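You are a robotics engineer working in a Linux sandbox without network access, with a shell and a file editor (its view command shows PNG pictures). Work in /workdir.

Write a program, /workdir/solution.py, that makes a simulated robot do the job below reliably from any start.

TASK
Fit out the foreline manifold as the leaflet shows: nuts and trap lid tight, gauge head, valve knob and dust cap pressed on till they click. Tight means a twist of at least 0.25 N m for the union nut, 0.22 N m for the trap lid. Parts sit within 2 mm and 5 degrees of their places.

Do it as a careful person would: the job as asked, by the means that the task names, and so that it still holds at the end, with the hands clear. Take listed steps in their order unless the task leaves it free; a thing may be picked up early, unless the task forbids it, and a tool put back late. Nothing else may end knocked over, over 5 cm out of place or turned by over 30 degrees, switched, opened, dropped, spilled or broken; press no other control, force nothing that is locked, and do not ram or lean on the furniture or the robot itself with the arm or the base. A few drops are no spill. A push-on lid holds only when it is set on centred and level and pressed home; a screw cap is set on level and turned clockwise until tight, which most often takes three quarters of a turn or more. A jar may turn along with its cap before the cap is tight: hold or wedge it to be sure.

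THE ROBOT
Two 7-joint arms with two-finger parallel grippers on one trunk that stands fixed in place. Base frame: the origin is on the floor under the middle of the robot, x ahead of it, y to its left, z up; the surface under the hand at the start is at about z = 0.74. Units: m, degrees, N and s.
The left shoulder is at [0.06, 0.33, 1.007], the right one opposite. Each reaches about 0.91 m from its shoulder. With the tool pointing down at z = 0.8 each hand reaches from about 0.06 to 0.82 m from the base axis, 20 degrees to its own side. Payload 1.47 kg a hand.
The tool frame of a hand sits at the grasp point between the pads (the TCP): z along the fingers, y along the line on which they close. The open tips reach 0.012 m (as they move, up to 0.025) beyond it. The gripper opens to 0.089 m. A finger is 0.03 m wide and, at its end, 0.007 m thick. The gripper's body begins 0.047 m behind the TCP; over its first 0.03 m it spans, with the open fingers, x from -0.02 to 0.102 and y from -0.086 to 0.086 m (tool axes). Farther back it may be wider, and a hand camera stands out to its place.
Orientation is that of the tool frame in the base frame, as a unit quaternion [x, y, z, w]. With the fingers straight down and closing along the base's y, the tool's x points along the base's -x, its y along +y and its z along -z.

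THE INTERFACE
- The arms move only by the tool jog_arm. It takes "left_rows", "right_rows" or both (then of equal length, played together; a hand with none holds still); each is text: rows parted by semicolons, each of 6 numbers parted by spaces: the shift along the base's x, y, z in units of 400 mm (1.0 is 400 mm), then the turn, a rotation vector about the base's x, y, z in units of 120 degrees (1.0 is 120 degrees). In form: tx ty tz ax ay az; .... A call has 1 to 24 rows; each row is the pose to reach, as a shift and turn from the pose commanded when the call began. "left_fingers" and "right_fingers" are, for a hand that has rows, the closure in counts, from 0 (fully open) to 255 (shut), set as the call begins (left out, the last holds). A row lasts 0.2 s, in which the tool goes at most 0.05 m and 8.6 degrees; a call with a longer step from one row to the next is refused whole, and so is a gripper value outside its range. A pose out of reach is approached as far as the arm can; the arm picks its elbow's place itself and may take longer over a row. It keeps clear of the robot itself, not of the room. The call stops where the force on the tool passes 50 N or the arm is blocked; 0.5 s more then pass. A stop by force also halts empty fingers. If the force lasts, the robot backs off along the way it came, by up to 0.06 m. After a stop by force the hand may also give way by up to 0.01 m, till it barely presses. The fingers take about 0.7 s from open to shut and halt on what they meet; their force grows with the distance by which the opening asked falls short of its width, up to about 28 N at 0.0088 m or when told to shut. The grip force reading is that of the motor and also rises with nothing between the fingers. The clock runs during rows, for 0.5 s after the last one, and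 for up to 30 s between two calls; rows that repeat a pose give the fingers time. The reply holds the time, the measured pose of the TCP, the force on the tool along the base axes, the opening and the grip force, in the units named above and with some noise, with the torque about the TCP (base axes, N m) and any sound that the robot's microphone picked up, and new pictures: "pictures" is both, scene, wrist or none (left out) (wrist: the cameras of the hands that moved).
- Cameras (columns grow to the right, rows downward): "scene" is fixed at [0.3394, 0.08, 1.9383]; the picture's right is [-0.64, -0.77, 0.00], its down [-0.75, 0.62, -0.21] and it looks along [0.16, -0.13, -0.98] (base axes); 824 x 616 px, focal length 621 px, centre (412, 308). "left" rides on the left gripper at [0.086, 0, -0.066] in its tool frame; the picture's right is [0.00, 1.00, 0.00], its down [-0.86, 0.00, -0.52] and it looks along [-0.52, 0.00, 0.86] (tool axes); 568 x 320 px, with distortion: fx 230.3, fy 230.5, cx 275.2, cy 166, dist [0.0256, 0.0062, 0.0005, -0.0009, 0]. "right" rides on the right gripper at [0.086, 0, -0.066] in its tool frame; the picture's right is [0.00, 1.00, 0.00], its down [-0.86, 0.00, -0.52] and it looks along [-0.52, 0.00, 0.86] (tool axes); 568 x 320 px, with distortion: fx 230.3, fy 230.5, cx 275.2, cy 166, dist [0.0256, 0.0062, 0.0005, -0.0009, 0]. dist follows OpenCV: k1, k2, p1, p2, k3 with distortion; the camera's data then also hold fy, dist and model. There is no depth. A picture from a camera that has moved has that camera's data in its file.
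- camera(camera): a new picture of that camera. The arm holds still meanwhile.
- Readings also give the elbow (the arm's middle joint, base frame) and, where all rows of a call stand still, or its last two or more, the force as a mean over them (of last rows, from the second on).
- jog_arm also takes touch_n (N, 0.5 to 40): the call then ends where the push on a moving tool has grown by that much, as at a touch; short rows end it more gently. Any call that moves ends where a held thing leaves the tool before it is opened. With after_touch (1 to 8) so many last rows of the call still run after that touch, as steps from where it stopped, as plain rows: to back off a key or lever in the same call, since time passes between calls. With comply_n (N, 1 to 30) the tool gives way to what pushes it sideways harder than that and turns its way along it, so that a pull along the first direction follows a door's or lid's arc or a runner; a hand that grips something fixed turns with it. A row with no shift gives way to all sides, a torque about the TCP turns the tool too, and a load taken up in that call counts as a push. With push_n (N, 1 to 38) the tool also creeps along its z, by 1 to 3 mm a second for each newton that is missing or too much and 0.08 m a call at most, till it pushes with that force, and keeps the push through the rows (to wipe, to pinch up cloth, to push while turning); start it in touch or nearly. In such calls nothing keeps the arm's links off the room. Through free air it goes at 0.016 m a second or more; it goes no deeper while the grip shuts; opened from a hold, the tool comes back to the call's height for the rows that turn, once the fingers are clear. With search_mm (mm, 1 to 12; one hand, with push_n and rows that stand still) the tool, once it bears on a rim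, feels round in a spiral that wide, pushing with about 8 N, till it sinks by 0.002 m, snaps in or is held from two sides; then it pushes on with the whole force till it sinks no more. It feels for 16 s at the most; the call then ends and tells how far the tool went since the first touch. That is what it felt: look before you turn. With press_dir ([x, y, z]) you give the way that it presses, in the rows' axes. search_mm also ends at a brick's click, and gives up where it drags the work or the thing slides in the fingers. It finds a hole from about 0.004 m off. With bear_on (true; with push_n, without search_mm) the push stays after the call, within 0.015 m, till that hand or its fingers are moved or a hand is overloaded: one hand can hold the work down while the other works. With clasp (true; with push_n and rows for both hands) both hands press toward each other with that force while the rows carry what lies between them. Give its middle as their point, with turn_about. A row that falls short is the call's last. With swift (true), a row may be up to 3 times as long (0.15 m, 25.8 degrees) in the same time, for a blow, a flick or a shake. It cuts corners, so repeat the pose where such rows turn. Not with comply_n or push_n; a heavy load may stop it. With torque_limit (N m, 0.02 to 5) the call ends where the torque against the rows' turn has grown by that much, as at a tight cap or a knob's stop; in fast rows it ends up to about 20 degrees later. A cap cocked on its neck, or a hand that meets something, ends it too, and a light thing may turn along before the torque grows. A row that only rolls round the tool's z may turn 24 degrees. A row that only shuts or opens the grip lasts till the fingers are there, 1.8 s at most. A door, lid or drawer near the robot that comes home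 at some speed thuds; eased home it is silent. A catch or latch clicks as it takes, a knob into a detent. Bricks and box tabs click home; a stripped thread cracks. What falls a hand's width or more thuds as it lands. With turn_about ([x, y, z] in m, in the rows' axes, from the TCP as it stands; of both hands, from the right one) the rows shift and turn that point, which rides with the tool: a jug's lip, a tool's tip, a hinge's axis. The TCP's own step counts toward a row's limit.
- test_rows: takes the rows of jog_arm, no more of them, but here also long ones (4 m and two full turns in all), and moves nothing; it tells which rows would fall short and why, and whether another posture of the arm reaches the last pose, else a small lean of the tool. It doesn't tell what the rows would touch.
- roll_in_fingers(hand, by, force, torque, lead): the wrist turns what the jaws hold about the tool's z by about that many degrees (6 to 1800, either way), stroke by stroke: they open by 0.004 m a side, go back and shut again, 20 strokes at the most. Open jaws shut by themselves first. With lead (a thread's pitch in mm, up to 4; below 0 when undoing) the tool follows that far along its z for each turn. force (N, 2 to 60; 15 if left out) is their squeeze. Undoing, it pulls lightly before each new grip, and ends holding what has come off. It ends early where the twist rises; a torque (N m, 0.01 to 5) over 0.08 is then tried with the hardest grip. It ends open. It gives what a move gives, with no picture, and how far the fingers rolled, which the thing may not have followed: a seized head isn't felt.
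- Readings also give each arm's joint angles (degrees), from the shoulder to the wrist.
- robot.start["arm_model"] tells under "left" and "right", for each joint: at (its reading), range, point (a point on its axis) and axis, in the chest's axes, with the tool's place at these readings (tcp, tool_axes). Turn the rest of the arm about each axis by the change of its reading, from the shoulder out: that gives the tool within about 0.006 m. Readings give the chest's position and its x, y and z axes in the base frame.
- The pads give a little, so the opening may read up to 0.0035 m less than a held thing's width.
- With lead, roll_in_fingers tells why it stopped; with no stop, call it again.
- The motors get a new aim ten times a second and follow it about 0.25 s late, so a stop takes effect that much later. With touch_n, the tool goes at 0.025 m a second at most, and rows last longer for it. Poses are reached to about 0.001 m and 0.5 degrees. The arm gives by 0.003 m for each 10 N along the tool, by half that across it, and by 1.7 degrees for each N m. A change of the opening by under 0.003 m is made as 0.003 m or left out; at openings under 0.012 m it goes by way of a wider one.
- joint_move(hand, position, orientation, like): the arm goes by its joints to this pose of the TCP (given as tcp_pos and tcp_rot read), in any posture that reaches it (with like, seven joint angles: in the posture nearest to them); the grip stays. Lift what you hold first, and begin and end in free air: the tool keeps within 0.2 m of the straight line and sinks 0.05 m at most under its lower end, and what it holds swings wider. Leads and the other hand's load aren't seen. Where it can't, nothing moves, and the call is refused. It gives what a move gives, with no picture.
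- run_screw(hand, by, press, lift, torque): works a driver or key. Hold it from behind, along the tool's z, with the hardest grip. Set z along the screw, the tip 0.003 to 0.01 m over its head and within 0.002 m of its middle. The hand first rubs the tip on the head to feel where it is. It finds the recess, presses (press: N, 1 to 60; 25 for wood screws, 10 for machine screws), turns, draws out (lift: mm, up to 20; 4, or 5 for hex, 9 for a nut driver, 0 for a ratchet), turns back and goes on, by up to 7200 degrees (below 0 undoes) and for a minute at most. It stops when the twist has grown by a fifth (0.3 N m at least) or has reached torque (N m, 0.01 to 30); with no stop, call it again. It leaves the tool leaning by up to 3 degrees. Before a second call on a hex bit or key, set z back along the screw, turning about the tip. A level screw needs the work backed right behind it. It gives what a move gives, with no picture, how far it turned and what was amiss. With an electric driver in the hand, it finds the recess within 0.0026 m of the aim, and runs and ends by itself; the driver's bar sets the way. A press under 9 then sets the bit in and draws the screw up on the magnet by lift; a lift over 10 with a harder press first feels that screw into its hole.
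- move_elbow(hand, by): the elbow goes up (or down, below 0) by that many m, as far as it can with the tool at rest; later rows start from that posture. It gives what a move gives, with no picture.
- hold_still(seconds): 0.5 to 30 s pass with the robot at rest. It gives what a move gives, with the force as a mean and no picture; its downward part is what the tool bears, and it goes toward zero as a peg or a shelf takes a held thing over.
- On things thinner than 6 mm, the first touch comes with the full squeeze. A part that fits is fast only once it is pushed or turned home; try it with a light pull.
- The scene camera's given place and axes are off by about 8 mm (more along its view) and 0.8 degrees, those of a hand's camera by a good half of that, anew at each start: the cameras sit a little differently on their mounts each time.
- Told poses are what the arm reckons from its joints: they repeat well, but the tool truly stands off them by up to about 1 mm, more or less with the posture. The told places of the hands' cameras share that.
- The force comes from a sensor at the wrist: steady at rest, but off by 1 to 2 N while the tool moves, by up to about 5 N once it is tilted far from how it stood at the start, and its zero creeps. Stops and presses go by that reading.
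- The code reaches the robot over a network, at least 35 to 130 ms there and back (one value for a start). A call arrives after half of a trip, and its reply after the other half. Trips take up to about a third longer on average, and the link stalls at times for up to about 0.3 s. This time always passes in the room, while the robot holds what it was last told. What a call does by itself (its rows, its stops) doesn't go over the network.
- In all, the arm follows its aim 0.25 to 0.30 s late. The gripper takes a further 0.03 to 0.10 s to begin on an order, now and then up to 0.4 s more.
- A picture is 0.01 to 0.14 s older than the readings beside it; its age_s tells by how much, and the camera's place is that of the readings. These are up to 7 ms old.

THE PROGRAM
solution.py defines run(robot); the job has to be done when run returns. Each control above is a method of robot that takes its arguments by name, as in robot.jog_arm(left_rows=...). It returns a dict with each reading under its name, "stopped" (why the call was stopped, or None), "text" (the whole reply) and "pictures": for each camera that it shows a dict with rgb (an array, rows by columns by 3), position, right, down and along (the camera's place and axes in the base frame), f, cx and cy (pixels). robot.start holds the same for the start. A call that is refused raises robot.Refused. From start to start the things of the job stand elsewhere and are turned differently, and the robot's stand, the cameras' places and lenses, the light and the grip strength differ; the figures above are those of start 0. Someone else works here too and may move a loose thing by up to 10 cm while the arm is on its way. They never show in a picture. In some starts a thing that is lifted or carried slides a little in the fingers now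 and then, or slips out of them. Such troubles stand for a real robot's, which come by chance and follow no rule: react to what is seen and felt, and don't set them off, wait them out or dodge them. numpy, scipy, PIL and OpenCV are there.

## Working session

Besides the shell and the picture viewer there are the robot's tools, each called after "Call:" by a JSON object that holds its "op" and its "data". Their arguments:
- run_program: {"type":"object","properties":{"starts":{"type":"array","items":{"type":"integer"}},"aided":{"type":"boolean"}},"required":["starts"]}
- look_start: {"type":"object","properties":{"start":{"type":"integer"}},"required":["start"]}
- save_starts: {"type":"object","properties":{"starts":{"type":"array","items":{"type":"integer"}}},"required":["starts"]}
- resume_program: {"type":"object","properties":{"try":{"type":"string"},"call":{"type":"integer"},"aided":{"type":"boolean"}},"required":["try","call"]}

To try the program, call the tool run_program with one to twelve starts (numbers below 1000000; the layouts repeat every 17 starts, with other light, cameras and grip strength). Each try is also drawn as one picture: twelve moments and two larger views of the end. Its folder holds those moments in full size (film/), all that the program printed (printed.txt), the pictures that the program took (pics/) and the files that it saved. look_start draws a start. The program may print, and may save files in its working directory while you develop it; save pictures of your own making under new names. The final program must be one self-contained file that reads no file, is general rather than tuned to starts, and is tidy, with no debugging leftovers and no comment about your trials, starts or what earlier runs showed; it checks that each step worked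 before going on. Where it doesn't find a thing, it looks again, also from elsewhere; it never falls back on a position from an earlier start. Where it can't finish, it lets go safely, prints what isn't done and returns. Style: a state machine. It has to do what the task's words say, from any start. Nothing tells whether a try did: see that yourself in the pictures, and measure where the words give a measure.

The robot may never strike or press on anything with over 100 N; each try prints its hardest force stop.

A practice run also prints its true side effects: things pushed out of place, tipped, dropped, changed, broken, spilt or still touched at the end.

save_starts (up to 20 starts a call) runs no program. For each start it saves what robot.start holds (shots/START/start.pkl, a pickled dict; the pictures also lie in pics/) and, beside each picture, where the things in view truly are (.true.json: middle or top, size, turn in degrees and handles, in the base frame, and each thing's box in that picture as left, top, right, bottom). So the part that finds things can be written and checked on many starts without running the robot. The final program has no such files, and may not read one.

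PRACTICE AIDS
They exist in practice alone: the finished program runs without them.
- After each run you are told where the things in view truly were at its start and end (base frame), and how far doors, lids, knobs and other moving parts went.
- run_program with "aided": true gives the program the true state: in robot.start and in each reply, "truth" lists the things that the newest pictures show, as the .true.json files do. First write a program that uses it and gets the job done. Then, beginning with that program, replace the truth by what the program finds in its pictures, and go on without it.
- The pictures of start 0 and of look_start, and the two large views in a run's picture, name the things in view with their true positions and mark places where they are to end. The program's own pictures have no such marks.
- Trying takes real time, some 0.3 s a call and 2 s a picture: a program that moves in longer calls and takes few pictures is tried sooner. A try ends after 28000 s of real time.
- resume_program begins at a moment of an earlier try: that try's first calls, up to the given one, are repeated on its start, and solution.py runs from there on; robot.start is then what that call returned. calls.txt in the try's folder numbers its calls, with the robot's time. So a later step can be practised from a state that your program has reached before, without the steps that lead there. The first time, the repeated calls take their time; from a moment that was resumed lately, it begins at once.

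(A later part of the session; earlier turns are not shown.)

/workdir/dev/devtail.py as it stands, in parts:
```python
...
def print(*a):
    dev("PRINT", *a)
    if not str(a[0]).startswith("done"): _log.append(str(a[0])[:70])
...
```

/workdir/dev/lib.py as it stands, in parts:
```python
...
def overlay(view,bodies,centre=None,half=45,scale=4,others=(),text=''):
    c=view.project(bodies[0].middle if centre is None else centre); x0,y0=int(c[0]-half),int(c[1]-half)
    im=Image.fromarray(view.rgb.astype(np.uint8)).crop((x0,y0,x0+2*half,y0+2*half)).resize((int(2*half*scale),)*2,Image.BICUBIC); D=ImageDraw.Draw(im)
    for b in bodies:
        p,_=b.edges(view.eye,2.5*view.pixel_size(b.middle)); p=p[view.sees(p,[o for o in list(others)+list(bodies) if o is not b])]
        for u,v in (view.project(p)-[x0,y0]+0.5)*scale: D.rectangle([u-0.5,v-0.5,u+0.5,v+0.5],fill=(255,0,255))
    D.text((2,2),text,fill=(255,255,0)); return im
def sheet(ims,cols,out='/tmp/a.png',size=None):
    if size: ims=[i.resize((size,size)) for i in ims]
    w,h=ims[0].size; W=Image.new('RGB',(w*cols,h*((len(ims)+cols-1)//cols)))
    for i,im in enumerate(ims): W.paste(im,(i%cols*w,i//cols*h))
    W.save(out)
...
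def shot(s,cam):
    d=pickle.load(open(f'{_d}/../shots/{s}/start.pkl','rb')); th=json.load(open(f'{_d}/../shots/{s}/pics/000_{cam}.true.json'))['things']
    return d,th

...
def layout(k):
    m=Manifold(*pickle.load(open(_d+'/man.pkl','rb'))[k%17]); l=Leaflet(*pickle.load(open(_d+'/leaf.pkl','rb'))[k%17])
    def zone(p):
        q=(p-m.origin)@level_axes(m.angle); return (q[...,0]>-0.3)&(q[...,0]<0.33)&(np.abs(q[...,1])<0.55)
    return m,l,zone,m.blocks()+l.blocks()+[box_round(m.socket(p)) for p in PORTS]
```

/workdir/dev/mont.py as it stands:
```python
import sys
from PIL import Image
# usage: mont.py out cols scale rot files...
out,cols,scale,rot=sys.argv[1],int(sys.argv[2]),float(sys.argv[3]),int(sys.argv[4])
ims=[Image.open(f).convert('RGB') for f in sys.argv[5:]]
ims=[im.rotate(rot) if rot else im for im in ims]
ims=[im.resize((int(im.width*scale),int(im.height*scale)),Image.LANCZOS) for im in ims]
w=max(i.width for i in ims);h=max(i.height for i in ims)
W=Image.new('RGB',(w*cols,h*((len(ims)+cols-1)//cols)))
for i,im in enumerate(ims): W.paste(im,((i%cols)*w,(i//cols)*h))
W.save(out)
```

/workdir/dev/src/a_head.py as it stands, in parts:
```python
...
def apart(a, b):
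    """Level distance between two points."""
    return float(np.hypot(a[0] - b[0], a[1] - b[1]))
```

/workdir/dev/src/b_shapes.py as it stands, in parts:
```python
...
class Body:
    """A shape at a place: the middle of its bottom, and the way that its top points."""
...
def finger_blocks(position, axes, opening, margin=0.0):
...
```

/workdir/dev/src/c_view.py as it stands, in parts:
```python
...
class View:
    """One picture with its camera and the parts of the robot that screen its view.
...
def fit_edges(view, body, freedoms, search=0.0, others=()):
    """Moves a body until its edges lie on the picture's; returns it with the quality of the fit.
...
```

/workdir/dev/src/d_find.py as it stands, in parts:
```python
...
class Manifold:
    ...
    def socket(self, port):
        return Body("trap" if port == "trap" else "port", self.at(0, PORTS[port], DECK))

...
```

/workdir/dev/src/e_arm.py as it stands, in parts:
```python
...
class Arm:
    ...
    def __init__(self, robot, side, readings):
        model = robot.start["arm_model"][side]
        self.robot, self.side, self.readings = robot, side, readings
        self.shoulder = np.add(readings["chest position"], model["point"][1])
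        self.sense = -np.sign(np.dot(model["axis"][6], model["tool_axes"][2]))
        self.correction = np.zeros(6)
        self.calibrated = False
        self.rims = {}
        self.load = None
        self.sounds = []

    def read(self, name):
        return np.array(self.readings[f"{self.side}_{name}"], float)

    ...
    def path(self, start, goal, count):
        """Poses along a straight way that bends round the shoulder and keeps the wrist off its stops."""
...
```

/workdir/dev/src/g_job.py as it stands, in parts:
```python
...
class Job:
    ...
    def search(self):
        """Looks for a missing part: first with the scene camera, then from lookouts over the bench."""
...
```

Call:
{"op": "resume_program", "data": {"try": "011_start8", "call": 134, "aided": true}}

```text
start 8: the program ran to its end; ended at 242 s after 34 calls; force stops 0; side effects: none; picture: runs/013_start8/film.png
truly, at the start (base frame, m): small centring ring middle [0.438, 0.141, 0.745], turned 44.0 degrees; gauge tube middle [0.363, -0.396, 0.766], turned -72.0 degrees; small centring ring middle [0.248, -0.272, 0.745], turned 56.0 degrees; valve housing middle [0.346, -0.205, 0.763], turned -107.0 degrees; small centring ring middle [0.516, 0.062, 0.745], turned 57.0 degrees; blanking stopper middle [0.513, -0.146, 0.756], turned -42.0 degrees; small centring ring middle [0.239, -0.447, 0.745], turned 164.0 degrees; hose nozzle middle [0.52, -0.349, 0.765], turned -119.0 degrees; drying cartridge middle [0.321, 0.121, 0.763], turned 31.0 degrees; large centring ring middle [0.245, 0.166, 0.745], turned 83.0 degrees; union nut middle [0.557, 0.169, 0.752], turned -108.0 degrees; union nut middle [0.286, 0.032, 0.752], turned -47.0 degrees; union nut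 middle [0.36, 0.274, 0.752], turned 123.0 degrees; union nut middle [0.508, -0.033, 0.752], turned -94.0 degrees; gauge head middle [0.303, -0.059, 0.758], turned -13.0 degrees; valve knob middle [0.338, -0.296, 0.748], turned 27.0 degrees
truly, at the end (base frame, m): small centring ring middle [0.438, 0.141, 0.745], turned 44.0 degrees; gauge tube middle [0.363, -0.396, 0.766], turned -72.0 degrees; small centring ring middle [0.248, -0.272, 0.745], turned 56.0 degrees; valve housing middle [0.346, -0.205, 0.763], turned -107.0 degrees; small centring ring middle [0.516, 0.062, 0.745], turned 57.0 degrees; small centring ring middle [0.239, -0.447, 0.745], turned 164.0 degrees; hose nozzle middle [0.52, -0.349, 0.765], turned -119.0 degrees; drying cartridge middle [0.425, 0.031, 0.798], turned -52.0 degrees; large centring ring middle [0.245, 0.166, 0.745], turned 83.0 degrees; union nut middle [0.557, 0.169, 0.752], turned -108.0 degrees; union nut middle [0.286, 0.032, 0.752], turned -47.0 degrees; union nut middle [0.36, 0.274, 0.752], turned 123.0 degrees; union nut middle [0.508, -0.033, 0.752], turned -94.0 degrees; gauge head middle [0.303, -0.059, 0.758], turned -13.0 degrees; valve knob middle [0.338, -0.296, 0.748], turned 27.0 degrees; dust cap middle [0.233, -0.16, 0.752], turned -13.0 degrees
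5, 0.032, 0.815], 2)] 
A [423.5  30.8 849.9] [ 0.9  0.2 15.2] [0.   0.05 0.01] [([0.425, 0.032, 0.812], 2)] 
A [423.8  30.8 848.1] [ 0.   0.1 15.1] [-0.13  0.08  0.01] [([0.425, 0.031, 0.81], 1)] 
A [423.9  30.9 844.9] [-0.1 -0.1 15.4] [-0.04  0.06  0.01] [([0.425, 0.031, 0.807], 1)] 
A [423.9  30.8 842.8] [ 2.1 -0.2 15.6] [-0.01  0.04 -0.01] [([0.425, 0.031, 0.805], 2)] 
A [423.4  30.9 840.2] [ 1.2 -0.3 15.2] [-0.02 -0.02  0.06] [([0.425, 0.031, 0.802], 2)] 
A [423.8  31.  838.1] [-0.2 -0.1 15.4] [-0.08  0.03  0.02] [([0.425, 0.031, 0.8], 1)] 
A [423.8  30.8 835.7] [-0.6  0.4 17.7] [-0.04  0.06  0.  ] [([0.425, 0.032, 0.798], 1)] 
A [423.8  30.9 835.6] [-0.5  2.2 21.2] [-0.07  0.07  0.  ] [([0.425, 0.032, 0.798], 1)] 
A [424.2  31.3 834.7] [-1.3  2.9 24.8] [-0.02  0.17  0.03] [([0.425, 0.032, 0.798], 0)] 
open [424.2  31.3 834.5] [0.5 0.6 0.3] [-0.08  0.08  0.01] [([0.425, 0.032, 0.798], 0)] 
up [420.5  33.8 843.5] [0.  0.2 0.1] [-0.03  0.    0.01] [([0.425, 0.032, 0.798], 0)] 
shut [420.3  33.1 845.7] [0.2 0.2 0.8] [-0.01  0.06 -0.01] [([0.425, 0.032, 0.798], 2)] ['stopped in row 1 (left hand): the held thing left the tool; the commanded pose is now the measured one']
dn [420.4  33.  845.7] [ 0.2 -0.1  0.6] [0.02 0.04 0.  ] [([0.425, 0.032, 0.798], 2)] ["stopped in row 3 (left hand): the force on the tool changed by as much as was asked; the commanded pose now lies on the row's line, as far along as the tool got"]
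P [423.7  31.6 845.5] [-2.7  2.8  6.5] [-0.01  0.11  0.02] [([0.425, 0.032, 0.798], 1)] 
P [424.1  31.2 845.3] [-2.7  4.   8.3] [0.05 0.12 0.02] [([0.425, 0.032, 0.798], 1)] 
P [424.2  31.1 845.3] [-2.7  4.2 10.9] [0.05 0.14 0.01] [([0.425, 0.032, 0.798], 1)] 
P [424.1  31.  845.3] [-3.4  6.6 15.3] [ 0.12  0.2  -0.02] [([0.425, 0.032, 0.798], 1)] 
P [424.1  31.  845.3] [-3.   6.1 17.3] [ 0.11  0.19 -0.02] [([0.425, 0.032, 0.798], 1)] 
P [424.1  31.  845.3] [-3.8  6.6 19.5] [ 0.14  0.2  -0.03] [([0.425, 0.032, 0.798], 1)] 
P [424.4  31.1 845.3] [-4.6  9.1 24.2] [ 0.21  0.26 -0.08] [([0.425, 0.032, 0.798], 1)] 
P [424.4  31.1 845.3] [-4.2  8.6 26. ] [ 0.18  0.24 -0.07] [([0.425, 0.032, 0.798], 0)] 
P [424.4  31.1 845.2] [-5.4 10.9 31. ] [ 0.26  0.3  -0.1 ] [([0.425, 0.032, 0.798], 0)] 
P [424.3  31.1 845.2] [-4.7 10.7 32.8] [ 0.2   0.27 -0.1 ] [([0.425, 0.032, 0.798], 0)] 
P [424.3  31.1 845.2] [-5.8 13.1 37.2] [ 0.24  0.31 -0.13] [([0.425, 0.032, 0.798], 0)] 
up [418.9  29.4 858.7] [0.8 0.1 0.2] [-0.02  0.11  0.  ] [([0.425, 0.031, 0.798], 1)]
```

```bash
cd /workdir/dev
cat lib.py; head -5 ../runs/011_start8/calls.log | cut -c1-260; sed -n 90,92p ../runs/011_start8/calls.log | cut -c1-260; cat ../runs/011_start8/pics/004_scene.json; grep -n "LEAFLET\|SEEN" ../runs/011_start2/log.txt | head -3 | cut -c1-900; python mont.py /tmp/a.png 2 0.9 0 ../runs/011_start8/pics/004_scene.png ../runs/011_start8/pics/111_scene.png
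```

```text
import glob,os,pickle,json,sys,time
dev=lambda *a:None
_d=os.path.dirname(os.path.abspath(__file__))
for _f in sorted(glob.glob(_d+'/src/*.py')): exec(compile(open(_f).read(),_f,'exec'))
from PIL import Image, ImageDraw
np.set_printoptions(precision=4,suppress=True,linewidth=200)
def overlay(view,bodies,centre=None,half=45,scale=4,others=(),text=''):
    c=view.project(bodies[0].middle if centre is None else centre); x0,y0=int(c[0]-half),int(c[1]-half)
    im=Image.fromarray(view.rgb.astype(np.uint8)).crop((x0,y0,x0+2*half,y0+2*half)).resize((int(2*half*scale),)*2,Image.BICUBIC); D=ImageDraw.Draw(im)
    for b in bodies:
        p,_=b.edges(view.eye,2.5*view.pixel_size(b.middle)); p=p[view.sees(p,[o for o in list(others)+list(bodies) if o is not b])]
        for u,v in (view.project(p)-[x0,y0]+0.5)*scale: D.rectangle([u-0.5,v-0.5,u+0.5,v+0.5],fill=(255,0,255))
    D.text((2,2),text,fill=(255,255,0)); return im
def sheet(ims,cols,out='/tmp/a.png',size=None):
    if size: ims=[i.resize((size,size)) for i in ims]
    w,h=ims[0].size; W=Image.new('RGB',(w*cols,h*((len(ims)+cols-1)//cols)))
    for i,im in enumerate(ims): W.paste(im,(i%cols*w,i//cols*h))
    W.save(out)
def logview(l,h='right',c=None):
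    q=l[1]; return View(l[2][h],c,finger_blocks(np.array(q[h+'_tcp_pos']),Rotation.from_quat(q[h+'_tcp_rot']).as_matrix(),q[h+'_grip_width'],0.0015))
NAMES={'small centring ring':'small ring','large centring ring':'large ring'}
def truth_bodies(things):
    return [Body(NAMES.get(t['name'],t['name']),np.array(list(t['centre'][:2])+[0.74])) for t in things if NAMES.get(t['name'],t['name']) in SHAPES]
def shot(s,cam):
    d=pickle.load(open(f'{_d}/../shots/{s}/start.pkl','rb')); th=json.load(open(f'{_d}/../shots/{s}/pics/000_{cam}.true.json'))['things']
    return d,th

def arm_blocks(q,h):
    p=np.array(q[h+'_tcp_pos']); A=Rotation.from_quat(q[h+'_tcp_rot']).as_matrix(); sh=np.array([0.06,0.33 if h=='left' else -0.33,1.007]); el=np.array(q[h+'_elbow']); w=p-0.26*A[:,2]
    return [box_between(sh-UP*0.2,sh,0.075),box_between(sh,el,0.085),box_between(el,w,0.11),Block(p,A,(-0.06,-0.095,-0.3),(0.125,0.095,0.02))]
def shotview(s,cam,C=None):
    d,th=shot(s,cam); c=None if C is None else C[s,cam][0]
    if cam=='scene': scr=arm_blocks(d,'left')+arm_blocks(d,'right')
    else: scr=finger_blocks(np.array(d[cam+'_tcp_pos']),Rotation.from_quat(d[cam+'_tcp_rot']).as_matrix(),d[cam+'_grip_width'],0.0015)+arm_blocks(d,'left' if cam=='right' else 'right')
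    return View(d['pictures'][cam],c,scr),truth_bodies(th)
def layout(k):
    m=Manifold(*pickle.load(open(_d+'/man.pkl','rb'))[k%17]); l=Leaflet(*pickle.load(open(_d+'/leaf.pkl','rb'))[k%17])
    def zone(p):
        q=(p-m.origin)@level_axes(m.angle); return (q[...,0]>-0.3)&(q[...,0]<0.33)&(np.abs(q[...,1])<0.55)
    return m,l,zone,m.blocks()+l.blocks()+[box_round(m.socket(p)) for p in PORTS]
1 4.8 jog_arm {'right_rows': 21} [0.215, -0.5517, 1.0768] [0.954, 0.301, -0.002, 0.0] [0.1, 0.1, 0.3] [-0.01, 0.03, 0.0] 0.0887 [-14.1, -47.1, -25.4, 132.6, -18.4, 91.7, -67.4] [-0.122, -0.308, 1.2409] 
2 9.7 jog_arm {'left_rows': 21} [0.2148, 0.5517, 1.0772] [0.953, -0.301, 0.001, 0.002] [0.3, 0.2, 0.0] [-0.04, 0.03, 0.0] 0.0887 [12.6, -60.0, -36.5, 130.6, -31.5, 101.6, -49.9] [-0.1601, 0.411, 1.1902] 
3 9.7 camera {'camera': 'scene'} 
4 15.9 jog_arm {'right_rows': 20} [0.5006, -0.1013, 1.0602] [0.11, 0.994, 0.001, -0.001] [0.0, 0.2, 0.2] [-0.03, 0.0, 0.0] 0.0887 [38.7, 3.4, -11.8, 97.7, 0.8, 79.0, -140.5] [0.12, -0.295, 1.296] 
5 15.9 camera {'camera': 'right'} 
90 132.2 jog_arm {'left_rows': 2} [0.4221, -0.2103, 0.8886] [0.957, 0.291, -0.001, -0.002] [0.2, 0.0, -0.1] [-0.01, 0.04, 0.01] 0.0301 [87.6, 52.8, -53.9, 70.1, 41.4, 76.8, 70.1] [0.1129, 0.08, 1.1599] 
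91 138.1 jog_arm {'left_rows': 22} [0.2162, 0.5501, 1.0769] [0.483, 0.876, -0.001, 0.002] [0.8, 0.1, 0.1] [-0.02, 0.11, 0.01] 0.0301 [92.8, 44.8, -159.4, 133.0, 14.5, 90.0, 50.0] [0.0701, 0.1579, 1.25] 
92 138.1 camera {'camera': 'scene'} 
{"position": [0.025, -0.7771, 1.4397], "right": [0.8455, -0.534, 0.0], "down": [-0.3536, -0.5597, -0.7495], "along": [0.4003, 0.6336, -0.662], "f": 685.8, "cx": 412.0, "cy": 308.0, "age_s": 0.111}35:  87  114.3 LEAFLET Leaflet(origin=array([0.6969, 0.0726, 0.74  ]), angle=-1.5456768212333776) 0.8343114256858826 [-0.0008 -0.002   0.0007  0.0041 -0.0012 -0.0104]
36:  87  114.3 SEEN [('trap lid', [0.5029, -0.1822], 1.06, 0.62, 1.0), ('drying cartridge', [0.5834, 0.3608], 1.04, 0.7, 1.0), ('blanking stopper', [0.4553, -0.3057], 1.03, 0.73, 1.0), ('valve housing', [0.3369, -0.2699], 1.02, 0.6, 1.0), ('gauge head', [0.3985, -0.0148], 1.01, 0.75, 1.0), ('union nut', [0.5154, 0.4965], 1.01, 0.76, 1.0), ('union nut', [0.3544, 0.3322], 1.01, 0.76, 1.0), ('hose nozzle', [0.6054, 0.0753], 1.0, 0.62, 1.0), ('valve knob', [0.3407, -0.2047], 0.99, 0.82, 1.0), ('dust cap', [0.4496, -0.0749], 0.98, 0.74, 1.0), ('small ring', [0.624, 0.229], 0.98, 0.85, 1.0), ('gauge tube', [0.4081, -0.1797], 0.98, 0.67, 1.0), ('union nut', [0.4047, 0.1315], 0.96, 0.72, 1.0), ('union nut', [0.2868, 0.1492], 0.96, 0.72, 1.0), ('small ring', [0.3389, 0.488], 0.94, 0.86, 1.0), ('large ring', [0.4137, 0.4219], 0.92, 0.84, 1.0), ('small ring', [0.6417, -0.0774], 0.88, 0.84, 1.0), ('
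40:  92  127.8 SEEN [('drying cartridge', [0.5837, 0.3617], 1.01, 0.67, 1.0), ('small ring', [0.6237, 0.235], 0.77, 0.48, 1.0)]
```

View /tmp/a.png

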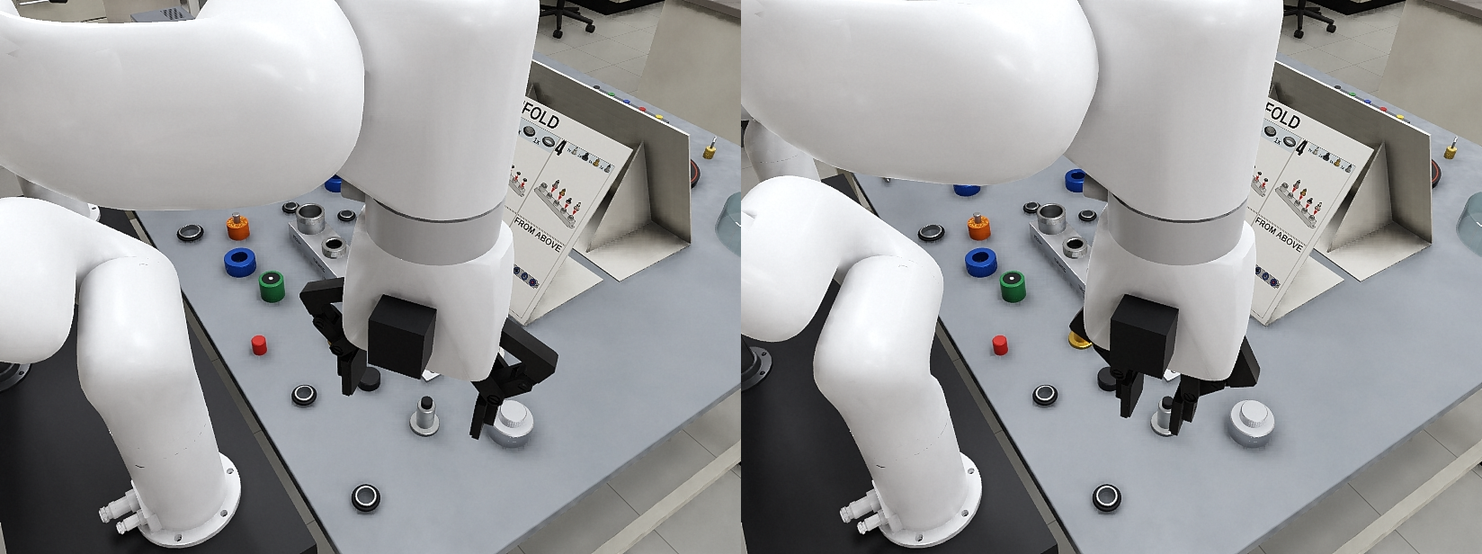

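```bash
cd /workdir/dev; cat > /tmp/q.py <<'E'
exec(open('/workdir/dev/lib.py').read().replace("os.path.dirname(os.path.abspath(__file__))","'/workdir/dev'"))
for s in range(17):
    d,th=shot(s,'scene'); m,l,_,_=layout(s)
    P=np.array([t['centre'] for t in th])
    print(s,d['pictures']['scene']['position'],round(d['pictures']['scene']['f']),'man',m.origin[:2].round(3),'R',np.round(d['right_tcp_pos'],2),'L',np.round(d['left_tcp_pos'],2),'sh',np.round(np.add(d['chest position'],d['arm_model']['right']['point'][1]),3), 'gauge/trap/pump d',[round(min(apart(m.socket(p).base,[0.06,y]) for y in (.33,-.33)),3) for p in PORTS])
print({k:(v if k in('at','range') else None) for k,v in d['arm_model']['right'].items()})
print(np.round(d['arm_model']['right']['point'],4)); print(np.round(d['arm_model']['right']['axis'],3))
E
python /tmp/q.py; grep "left_rows" ../runs/011_start8/calls.log | awk 'NR%40==0' | sed 's/.*\] 0\.[0-9]* \[/[/' | cut -c1-100
```

```text
0 [0.3394 0.08   1.9383] 621 man [ 0.674 -0.13 ] R [ 0.41 -0.22  1.04] L [0.39 0.55 1.07] sh [ 0.06  -0.33   1.007] gauge/trap/pump d [0.682, 0.675, 0.646, 0.626, 0.615]
1 [0.1325 0.0434 1.8135] 784 man [0.574 0.02 ] R [ 0.51 -0.07  1.04] L [0.46 0.26 1.01] sh [ 0.06  -0.33   1.007] gauge/trap/pump d [0.535, 0.563, 0.6, 0.581, 0.548]
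2 [0.1949 0.2521 1.8927] 706 man [0.526 0.07 ] R [ 0.45 -0.1   1.05] L [0.29 0.66 1.03] sh [ 0.06  -0.33   1.007] gauge/trap/pump d [0.476, 0.5, 0.534, 0.565, 0.524]
3 [ 0.3886 -0.6284  1.6639] 632 man [ 0.624 -0.03 ] R [ 0.38 -0.09  1.06] L [0.39 0.24 1.08] sh [ 0.06  -0.33   1.007] gauge/trap/pump d [0.598, 0.63, 0.639, 0.605, 0.581]
4 [ 0.4029 -0.0154  1.8415] 651 man [ 0.674 -0.03 ] R [ 0.42 -0.2   1.06] L [0.37 0.13 1.08] sh [ 0.06  -0.33   1.007] gauge/trap/pump d [0.645, 0.675, 0.683, 0.652, 0.63]
5 [ 0.077  -0.1923  2.125 ] 846 man [ 0.624 -0.03 ] R [ 0.42 -0.19  1.06] L [0.43 0.18 1.08] sh [ 0.06  -0.33   1.007] gauge/trap/pump d [0.598, 0.63, 0.639, 0.605, 0.581]
6 [ 0.1754 -0.43    2.1079] 846 man [ 0.624 -0.13 ] R [ 0.41 -0.22  1.03] L [0.43 0.16 1.04] sh [ 0.06  -0.33   1.007] gauge/trap/pump d [0.638, 0.63, 0.598, 0.577, 0.565]
7 [ 0.3763 -0.1487  1.8259] 739 man [ 0.675 -0.13 ] R [ 0.42 -0.2   1.02] L [0.43 0.18 1.01] sh [ 0.06  -0.33   1.007] gauge/trap/pump d [0.683, 0.676, 0.647, 0.627, 0.616]
8 [ 0.025  -0.7771  1.4397] 686 man [ 0.426 -0.13 ] R [ 0.38 -0.08  1.1 ] L [0.38 0.27 1.07] sh [ 0.06  -0.33   1.007] gauge/trap/pump d [0.472, 0.461, 0.417, 0.385, 0.368]
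9 [ 0.1144 -0.0435  1.7513] 685 man [0.574 0.02 ] R [ 0.44 -0.15  1.05] L [0.38 0.26 1.11] sh [ 0.06  -0.33   1.007] gauge/trap/pump d [0.535, 0.563, 0.6, 0.581, 0.548]
10 [ 0.1375 -0.3629  2.1276] 846 man [ 0.674 -0.08 ] R [ 0.47 -0.32  1.03] L [0.45 0.09 1.03] sh [ 0.06  -0.33   1.007] gauge/trap/pump d [0.662, 0.697, 0.663, 0.637, 0.621]
11 [ 0.2511 -0.0748  1.7809] 796 man [0.624 0.02 ] R [ 0.48 -0.12  1.04] L [0.37 0.27 1.1 ] sh [ 0.06  -0.33   1.007] gauge/trap/pump d [0.583, 0.609, 0.644, 0.625, 0.595]
12 [ 0.1017 -0.2874  2.0952] 846 man [ 0.574 -0.03 ] R [ 0.45 -0.12  1.04] L [0.39 0.25 1.05] sh [ 0.06  -0.33   1.007] gauge/trap/pump d [0.551, 0.585, 0.595, 0.559, 0.533]
13 [ 0.3716 -0.1577  1.8012] 735 man [ 0.674 -0.13 ] R [ 0.39 -0.25  1.1 ] L [0.38 0.1  1.09] sh [ 0.06  -0.33   1.007] gauge/trap/pump d [0.682, 0.675, 0.646, 0.626, 0.615]
14 [ 0.308  -0.1279  1.7514] 756 man [ 0.624 -0.43 ] R [ 0.38 -0.49  1.08] L [ 0.46 -0.01  1.06] sh [ 0.06  -0.33   1.007] gauge/trap/pump d [0.567, 0.564, 0.573, 0.592, 0.621]
15 [ 0.3511 -0.1485  1.8167] 679 man [ 0.674 -0.03 ] R [ 0.38 -0.09  1.1 ] L [0.38 0.26 1.11] sh [ 0.06  -0.33   1.007] gauge/trap/pump d [0.645, 0.675, 0.683, 0.652, 0.63]
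16 [0.25   0.2729 2.1084] 846 man [ 0.674 -0.08 ] R [ 0.41 -0.22  1.04] L [0.36 0.15 1.09] sh [ 0.06  -0.33   1.007] gauge/trap/pump d [0.662, 0.697, 0.663, 0.637, 0.621]
{'at': [78.32, -35.85, -46.26, 125.09, -25.33, 82.25, -138.23], 'range': [[-175.0, 175.0], [-116.0, 118.0], [-175.0, 175.0], [-3.0, 181.0], [-175.0, 175.0], [-95.0, 178.0], [-175.0, 175.0]], 'point': None, 'axis': None, 'slides': None, 'tcp': None, 'tool_axes': None}
[[ 0.06   -0.33    0.    ]
 [ 0.06   -0.33    0.    ]
 [ 0.0253 -0.498   0.2375]
 [ 0.0684 -0.4769  0.2588]
 [ 0.3508 -0.2696  0.2821]
 [ 0.3508 -0.2696  0.2821]
 [ 0.4076 -0.219   0.1851]]
[[ 0.     0.     1.   ]
 [-0.979  0.202  0.   ]
 [-0.118 -0.574  0.811]
 [-0.559  0.713  0.423]
 [ 0.74   0.659 -0.135]
 [-0.665  0.747 -0.001]
 [ 0.001 -0.001 -1.   ]]
[91.2, -34.9, -54.8, 149.5, -33.8, 57.2, -32.8] [0.1061, 0.4721, 1.2652] 
[102.0, 17.9, -65.5, 123.1, 20.5, 51.7, -65.8] [0.0839, 0.212, 1.2789] 
[99.8, 16.3, -62.8, 124.7, 19.1, 49.5, -64.8] [0.088, 0.219, 1.282] ["stopped in row 6 (left hand): 
[97.1, 14.2, -59.8, 124.4, 16.3, 49.6, -63.0] [0.0929, 0.2279, 1.2849] 
[98.0, 14.7, -60.7, 124.2, 16.4, 49.8, -62.5] [0.0921, 0.225, 1.2842] 
[98.8, 12.2, -61.6, 123.6, 13.8, 51.5, -61.1] [0.092, 0.238, 1.2879] 
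[95.8, 13.7, -58.2, 125.1, 15.3, 48.6, -62.1] [0.0951, 0.229, 1.2849] 
[96.8, 13.6, -59.1, 124.5, 15.0, 49.3, -61.4] [0.093, 0.2301, 1.2851] 
[83.2, -20.5, -57.4, 155.3, -27.6, 39.4, -39.2] [0.095, 0.411, 1.2909] 
[99.3, 14.7, -61.7, 124.4, 16.7, 49.6, -62.4] [0.0901, 0.2251, 1.2839] 
[91.2, -16.5, -65.9, 156.0, -28.2, 34.2, -39.3] [0.1089, 0.392, 1.294] 
[98.2, 13.1, -60.3, 125.5, 14.7, 48.5, -60.9] [0.0921, 0.2319, 1.2862] 
[97.6, 13.9, -60.2, 124.6, 16.1, 49.7, -62.4] [0.0921, 0.2288, 1.285] 
[104.8, 1.1, -74.7, 157.6, 2.3, 22.3, -61.0] [0.104, 0.2981, 1.3001] 
[94.3, 12.3, -56.3, 124.9, 13.6, 49.0, -60.2] [0.097, 0.2359, 1.287] 
```

```bash
cd /workdir/runs; grep -h "SLID\|HELD\|AGAIN\|DOWN\|LEVEL" 011_start8/log.txt 011_start2/log.txt | cut -c1-110 | head -84; python - <<'E'
for s,rng in ((8,range(104,122)),):
  for l in open(f'011_start{s}/truth.log'):
    n,rest=l.split(' ',1)
    c=[x for x in eval(rest) if 'cartridge' in x[0]]
    if c and int(n) in rng: print(n,c[0][1:])
E
sed -n 107,113p 011_start8/calls.log | cut -c1-200
```

```text
 104  168.5 AGAIN [-0.1  0.1  0. ] 0.019824085358481732
 107  175.6 LEVEL 0.7401 [0.4 0.5 1.3] [-0.0002  0.0003 -0.0394]
 110  178.1 HELD drying cartridge w 0.0127 x -0.21 y -0.28 0.62
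 113  182.6 SLID [1.3  0.68 0.02] shift 1.25 lean 0.7 q 0.64
 118  190.5 DOWN True [0.3333 0.1388 0.7403]
 122  194.1 AGAIN [-0.9 -1.6  0. ] 0.025697102159206425
 125  200.3 LEVEL 0.7401 [0.8 0.3 1.4] [ 0.0003  0.0004 -0.0395]
 128  202.8 HELD drying cartridge w 0.0127 x -0.47 y -0.49 0.61
 131  205.9 SLID [ 0.05 -0.3  -0.33] shift 0.35 lean 0.5 q 0.64
 186  272.4 DOWN True [0.3475 0.1692 0.7399]
 190  276.2 AGAIN [-0.9 -0.   0. ] 0.03189506890526042
 193  282.2 LEVEL 0.7403 [0.3 0.3 1.7] [ 0.0005 -0.0004 -0.0392]
 196  284.7 HELD drying cartridge w 0.0127 x 0.43 y -0.91 0.62
 199  287.5 SLID [-0.4   0.04  0.4 ] shift 0.08 lean 0.5 q 0.62
 250  348.5 DOWN True [0.3477 0.1688 0.7407]
 254  352.1 AGAIN [-1.  -0.4  0. ] 0.03184056007078406
 257  358.1 LEVEL 0.74 [0.2 0.4 1.6] [ 0.0007 -0.0003 -0.0395]
 260  360.7 HELD drying cartridge w 0.0127 x -0.63 y -1.02 0.63
 263  363.6 SLID [-0.01  0.02 -0.32] shift 0.21 lean 0.5 q 0.62
 317  428.6 DOWN True [0.3473 0.1694 0.7406]
 321  432.6 AGAIN [-0.9 -0.2  0. ] 0.03219800512198406
 324  438.4 LEVEL 0.7402 [0.8 0.3 1.4] [ 0.0001 -0.0004 -0.0394]
 327  441.0 HELD drying cartridge w 0.0127 x 0.52 y -0.69 0.64
 330  444.0 SLID [-0.37  0.3  -0.05] shift 0.45 lean 0.7 q 0.62
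 386  510.8 DOWN True [0.3484 0.1697 0.7407]
 390  514.8 AGAIN [-1.   0.2  0. ] 0.03138947805742571
 393  520.8 LEVEL 0.7402 [0.4 0.7 1.4] [ 0.0006 -0.0001 -0.0394]
 396  523.3 HELD drying cartridge w 0.0127 x -0.29 y -1.47 0.61
 399  526.3 SLID [ 0.5  -0.07  0.18] shift 0.52 lean 0.4 q 0.60
 451  588.6 DOWN True [0.3481 0.1695 0.7403]
 455  592.3 AGAIN [-1.1 -0.5  0. ] 0.03186453549432737
 458  598.1 LEVEL 0.7401 [0.  0.5 1.4] [-0.0001 -0.0005 -0.0395]
 461  600.6 HELD drying cartridge w 0.0127 x 0.07 y -0.81 0.63
 464  603.5 SLID [ 1.7   0.67 -1.4 ] shift 0.79 lean 1.6 q 0.59
 469  611.3 DOWN True [0.3475 0.1691 0.7401]
 473  614.9 AGAIN [-0.5 -0.5  0. ] 0.03160577598820571
 476  621.0 LEVEL 0.74 [0.2 0.3 1.4] [ 0.0002  0.0001 -0.0396]
 479  623.6 HELD drying cartridge w 0.0127 x -0.09 y -0.63 0.64
 482  626.8 SLID [ 0.2   0.27 -0.92] shift 0.51 lean 0.8 q 0.61
 535  691.9 DOWN True [0.3475 0.1687 0.7402]
 539  695.6 AGAIN [-0.6 -0.   0. ] 0.031643374242338235
 542  701.6 LEVEL 0.7402 [0.  0.6 1.4] [ 0.0008 -0.0006 -0.0394]
 545  704.2 HELD drying cartridge w 0.0127 x -0.34 y -0.54 0.63
 548  707.1 SLID [-0.38 -0.09 -0.08] shift 0.36 lean 0.7 q 0.62
 602  772.7 DOWN True [0.3476 0.1693 0.7403]
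 606  776.4 AGAIN [-0.4  0.2  0. ] 0.03211261346337857
 609  782.4 LEVEL 0.7402 [0.7 1.2 1.8] [-0.      0.0008 -0.0394]
 612  784.9 HELD drying cartridge w 0.0127 x 0.22 y -1.26 0.6
 615  787.9 SLID [ 0.23 -0.17  0.16] shift 0.33 lean 0.7 q 0.61
 666  850.0 DOWN True [0.3478 0.1689 0.7405]
 670  853.6 AGAIN [-0.6  0.2  0. ] 0.03162592861630914
 673  859.5 LEVEL 0.7402 [0.5 0.7 1.8] [-0.0001 -0.0002 -0.0394]
 676  862.0 HELD drying cartridge w 0.0127 x 0.13 y -0.83 0.63
 679  865.0 SLID [-0.42 -0.11 -0.01] shift 0.36 lean 0.6 q 0.63
  92  127.8 AGAIN [0.3 0.9 0. ] 0.01940607934263519
  95  133.7 LEVEL 0.7404 [0.3 0.1 0.6] [ 0.0007 -0.0003 -0.0392]
  98  136.0 HELD drying cartridge w 0.0128 x -0.53 y -0.22 0.63
 101  138.6 SLID [-0.05 -0.27  0.14] shift 0.28 lean 0.7 q 0.64
 158  203.9 DOWN True [0.5255 0.3849 0.741 ]
 162  207.2 AGAIN [-0.5 -0.1  0. ] 0.049359749777742656
 165  213.1 LEVEL 0.7404 [0.2 0.3 0.3] [ 0.0003  0.001  -0.0391]
 168  215.5 HELD drying cartridge w 0.0128 x 0.31 y 0.23 0.62
 171  218.1 SLID [-1.07 -0.25  0.1 ] shift 0.82 lean 1.2 q 0.63
 176  225.7 DOWN True [0.5251 0.3845 0.7406]
 180  229.1 AGAIN [-1.1  0.2  0. ] 0.04826955873023796
 183  234.5 LEVEL 0.7401 [0.6 0.1 0.2] [-0.0003  0.0002 -0.0395]
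 186  236.8 HELD drying cartridge w 0.0128 x -0.37 y 0.23 0.62
 189  239.7 SLID [-0.92  0.11  0.23] shift 0.58 lean 1.3 q 0.61
 245  302.9 DOWN True [0.5258 0.3845 0.7404]
 249  306.4 AGAIN [-0.2  0.   0. ] 0.05024693893639462
 252  311.8 LEVEL 0.7403 [0.3 0.4 0.1] [-0.0001 -0.0001 -0.0393]
 255  314.2 HELD drying cartridge w 0.0128 x -0.28 y -0.13 0.63
 258  316.9 SLID [ 0.08  0.06 -0.26] shift 0.13 lean 0.8 q 0.66
 314  379.8 DOWN True [0.525  0.3845 0.7409]
 318  383.3 AGAIN [-0.3  0.3  0. ] 0.049140723807165464
 321  389.2 LEVEL 0.7403 [0.3 0.3 0.6] [-0.0001  0.     -0.0393]
 324  391.6 HELD drying cartridge w 0.0128 x -0.03 y 0.17 0.62
 327  394.2 SLID [-0.47  0.07  0.01] shift 0.37 lean 0.6 q 0.64
 386  460.3 DOWN True [0.5248 0.3847 0.7405]
 390  463.6 AGAIN [-0.6  0.4  0. ] 0.04870486016348291
 393  469.6 LEVEL 0.7402 [ 0.3 -0.3  0.4] [ 0.0007  0.0001 -0.0393]
 396  472.1 HELD drying cartridge w 0.0128 x -0.60 y 0.13 0.63
 399  474.8 SLID [-0.63 -0.16 -0.41] shift 0.79 lean 1.0 q 0.61
 404  484.0 DOWN True [0.5251 0.385  0.7399]
104 ([0.321, 0.121, 0.763], 0)
105 ([0.321, 0.121, 0.763], 0)
106 ([0.321, 0.121, 0.763], 0)
107 ([0.321, 0.121, 0.763], 0)
108 ([0.321, 0.121, 0.763], 0)
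109 ([0.321, 0.121, 0.764], 0)
110 ([0.321, 0.121, 0.764], 0)
111 ([0.321, 0.121, 0.847], 0)
112 ([0.424, 0.029, 0.848], 0)
113 ([0.425, 0.029, 0.848], 0)
114 ([0.334, 0.138, 0.85], 0)
115 ([0.332, 0.138, 0.825], 0)
116 ([0.332, 0.138, 0.825], 0)
117 ([0.333, 0.136, 0.767], 0)
118 ([0.334, 0.137, 0.764], 0)
119 ([0.334, 0.137, 0.763], 0)
120 ([0.334, 0.137, 0.763], 0)
121 ([0.334, 0.137, 0.763], 0)
107 175.6 jog_arm {'touch_n': 3, 'left_rows': 7} [0.3184, 0.121, 0.762] [0.997, -0.079, 0.0, 0.0] [0.4, 0.5, 1.3] [-0.07, 0.08, 0.01] 0.0549 [127.5, 19.5, -81.0, 154.6, 42.6, 29.1, -0.7] [0.0371, 0.21
108 176.8 jog_arm {'left_rows': 3} [0.3184, 0.1211, 0.8017] [0.997, -0.079, 0.001, 0.0] [0.2, 0.1, 0.4] [-0.01, 0.02, 0.0] 0.0542 [146.9, 25.1, -102.5, 154.2, 41.0, 39.1, 0.1] [-0.0068, 0.2251, 1.2772
109 178.1 jog_arm {'left_rows': 1, 'left_fingers': 254} [0.3184, 0.1209, 0.8016] [0.997, -0.079, 0.0, 0.0] [0.3, 0.1, 0.5] [-0.02, 0.03, 0.0] 0.0127 [146.7, 25.1, -102.4, 154.2, 40.9, 39.1, 0.1] [-0.0
110 178.1 camera {'camera': 'left'} 
111 179.5 jog_arm {'left_rows': 3} [0.3178, 0.1208, 0.8857] [0.997, -0.079, 0.001, 0.0] [0.6, -0.2, 0.1] [0.03, 0.1, 0.01] 0.0127 [158.4, 38.3, -121.5, 149.3, 37.9, 59.3, -0.3] [-0.072, 0.23, 1.254] 
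112 182.6 jog_arm {'left_rows': 12} [0.4238, 0.031, 0.8859] [-0.706, 0.708, 0.001, 0.001] [0.6, 0.3, -0.3] [-0.05, 0.1, 0.01] 0.0127 [150.9, -18.0, -108.0, 123.1, -21.8, 53.3, -34.5] [0.1769, 0.338, 1
113 182.6 camera {'camera': 'left'} 
```

```bash
cd /workdir/dev; cat >> lib.py <<'E'

def runpics(run):
    """call number -> picture file, for camera calls"""
    calls=[int(l.split()[0]) for l in open(f'{_d}/../runs/{run}/calls.log') if l.split()[2]=='camera']
    fs=[f for f in sorted(glob.glob(f'{_d}/../runs/{run}/pics/*.png'),key=lambda f:int(os.path.basename(f).split('_')[0])) if not os.path.basename(f).startswith('000_')]
    return dict(zip(calls,fs[-len(calls):] if len(fs)>len(calls) else fs))
def runview(run,call,c=None,screens=()):
    f=runpics(run)[call]; p=json.load(open(f[:-4]+'.json')); p['rgb']=np.array(Image.open(f).convert('RGB')); return View(p,c,screens)
E
cat > /tmp/q.py <<'E'
import sys; sys.path.insert(0,'/workdir/dev'); from lib import *
P=runpics('011_start8'); print(P[110],P[113])
ims=[Image.open(P[k]).crop((215,110,335,230)).resize((480,480),Image.BICUBIC) for k in (110,113,128,131,461,464)]
sheet(ims,2)
E
python /tmp/q.py
```

```text
/workdir/dev/../runs/011_start8/pics/133_left.png /workdir/dev/../runs/011_start8/pics/136_left.png
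```

View /tmp/a.png

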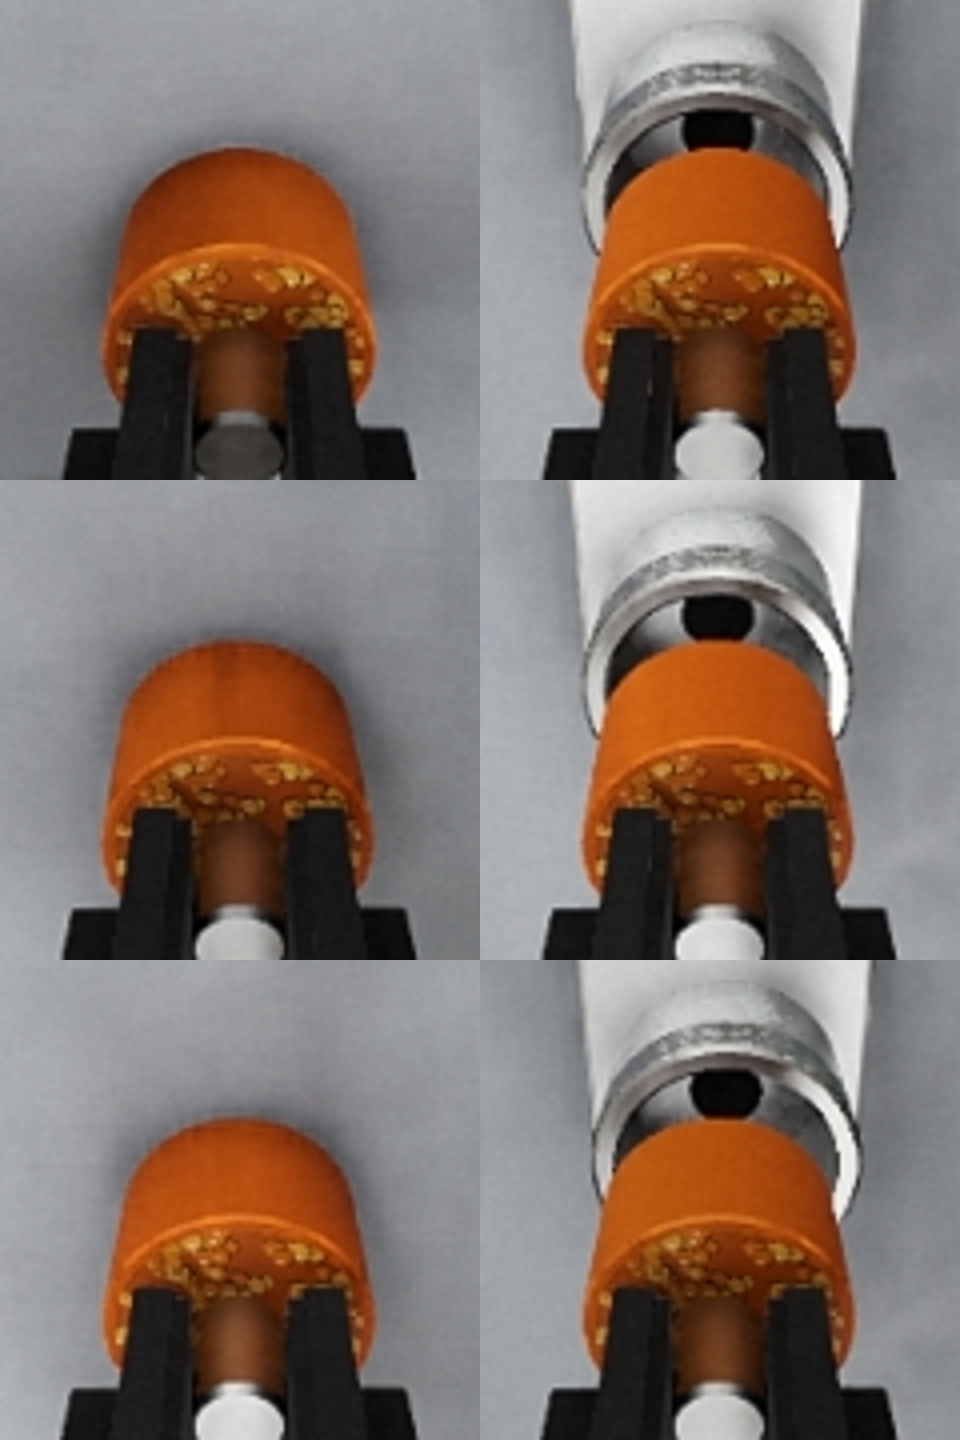

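```bash
cd /workdir/dev; cat >> lib.py <<'E'
import re
def runpose(run,call,h):
    """last reading of a hand at or before a call: position, axes, opening"""
    out=None
    for l in open(f'{_d}/../runs/{run}/calls.log'):
        if int(l.split()[0])>call: break
        if h+'_rows' in l:
            m=re.search(r'\} (\[.*?\]) (\[.*?\]) (\[.*?\]) (\[.*?\]) ([0-9.]+)',l)
            out=np.array(eval(m[1])),Rotation.from_quat(eval(m[2])).as_matrix(),float(m[5])
    return out
E
cat > /tmp/q.py <<'E'
import sys; sys.path.insert(0,'/workdir/dev'); from lib import *
R='011_start8'; c=np.array([ 0.0002,0.0021,-0.0015,-0.0021,0.0006,0.0008]); ims=[]
for k in (110,113,128,131,461,464):
    p,A,w=runpose(R,k,'left'); v=runview(R,k,c,finger_blocks(p,A,w,1.2*MM))
    print(k,'cam in tool',((v.told_eye-p)@A*1e3).round(2),(A.T@v.told_axes).round(4)[:,2])
    for x0 in (0,2):
        b=Body('drying cartridge',p+A@[x0*MM,0,0.0615],-A[:,2])
        fr=np.array([[*A[:,0]*2*MM,0,0,0],[*A[:,1]*0.5*MM,0,0,0]])
        f,q=fit_edges(v,b,fr,2*MM); print('   ',x0,((f.base-p)@A*1e3).round(2),round(q,2))
    ims.append(overlay(v,[f],half=60))
sheet(ims,2)
E
python /tmp/q.py
```

```text
110 cam in tool [ 85.32   0.37 -66.7 ] [-0.5167 -0.0007  0.8562]
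    0 [ 0.03  0.33 61.5 ] 0.62
    2 [ 0.04  0.32 61.5 ] 0.62
113 cam in tool [ 86.52   1.05 -66.15] [-0.5184 -0.0003  0.8551]
    0 [ 1.34  1.09 61.5 ] 0.65
    2 [ 1.34  1.09 61.5 ] 0.65
128 cam in tool [ 86.92   0.77 -66.43] [-0.5186  0.0012  0.855 ]
    0 [-0.6   0.59 61.5 ] 0.62
    2 [-0.58  0.59 61.5 ] 0.62
131 cam in tool [ 86.6    0.65 -66.68] [-0.5166 -0.001   0.8562]
    0 [-0.7   0.23 61.5 ] 0.64
    2 [-0.69  0.21 61.5 ] 0.64
461 cam in tool [ 86.69   0.83 -66.38] [-0.5182  0.0013  0.8553]
    0 [-0.26  1.01 61.5 ] 0.63
    2 [-0.25  1.01 61.5 ] 0.63
464 cam in tool [ 87.42   2.28 -65.75] [-0.5192 -0.0016  0.8547]
    0 [ 0.45  2.   61.5 ] 0.59
    2 [ 0.53  1.98 61.5 ] 0.59
```

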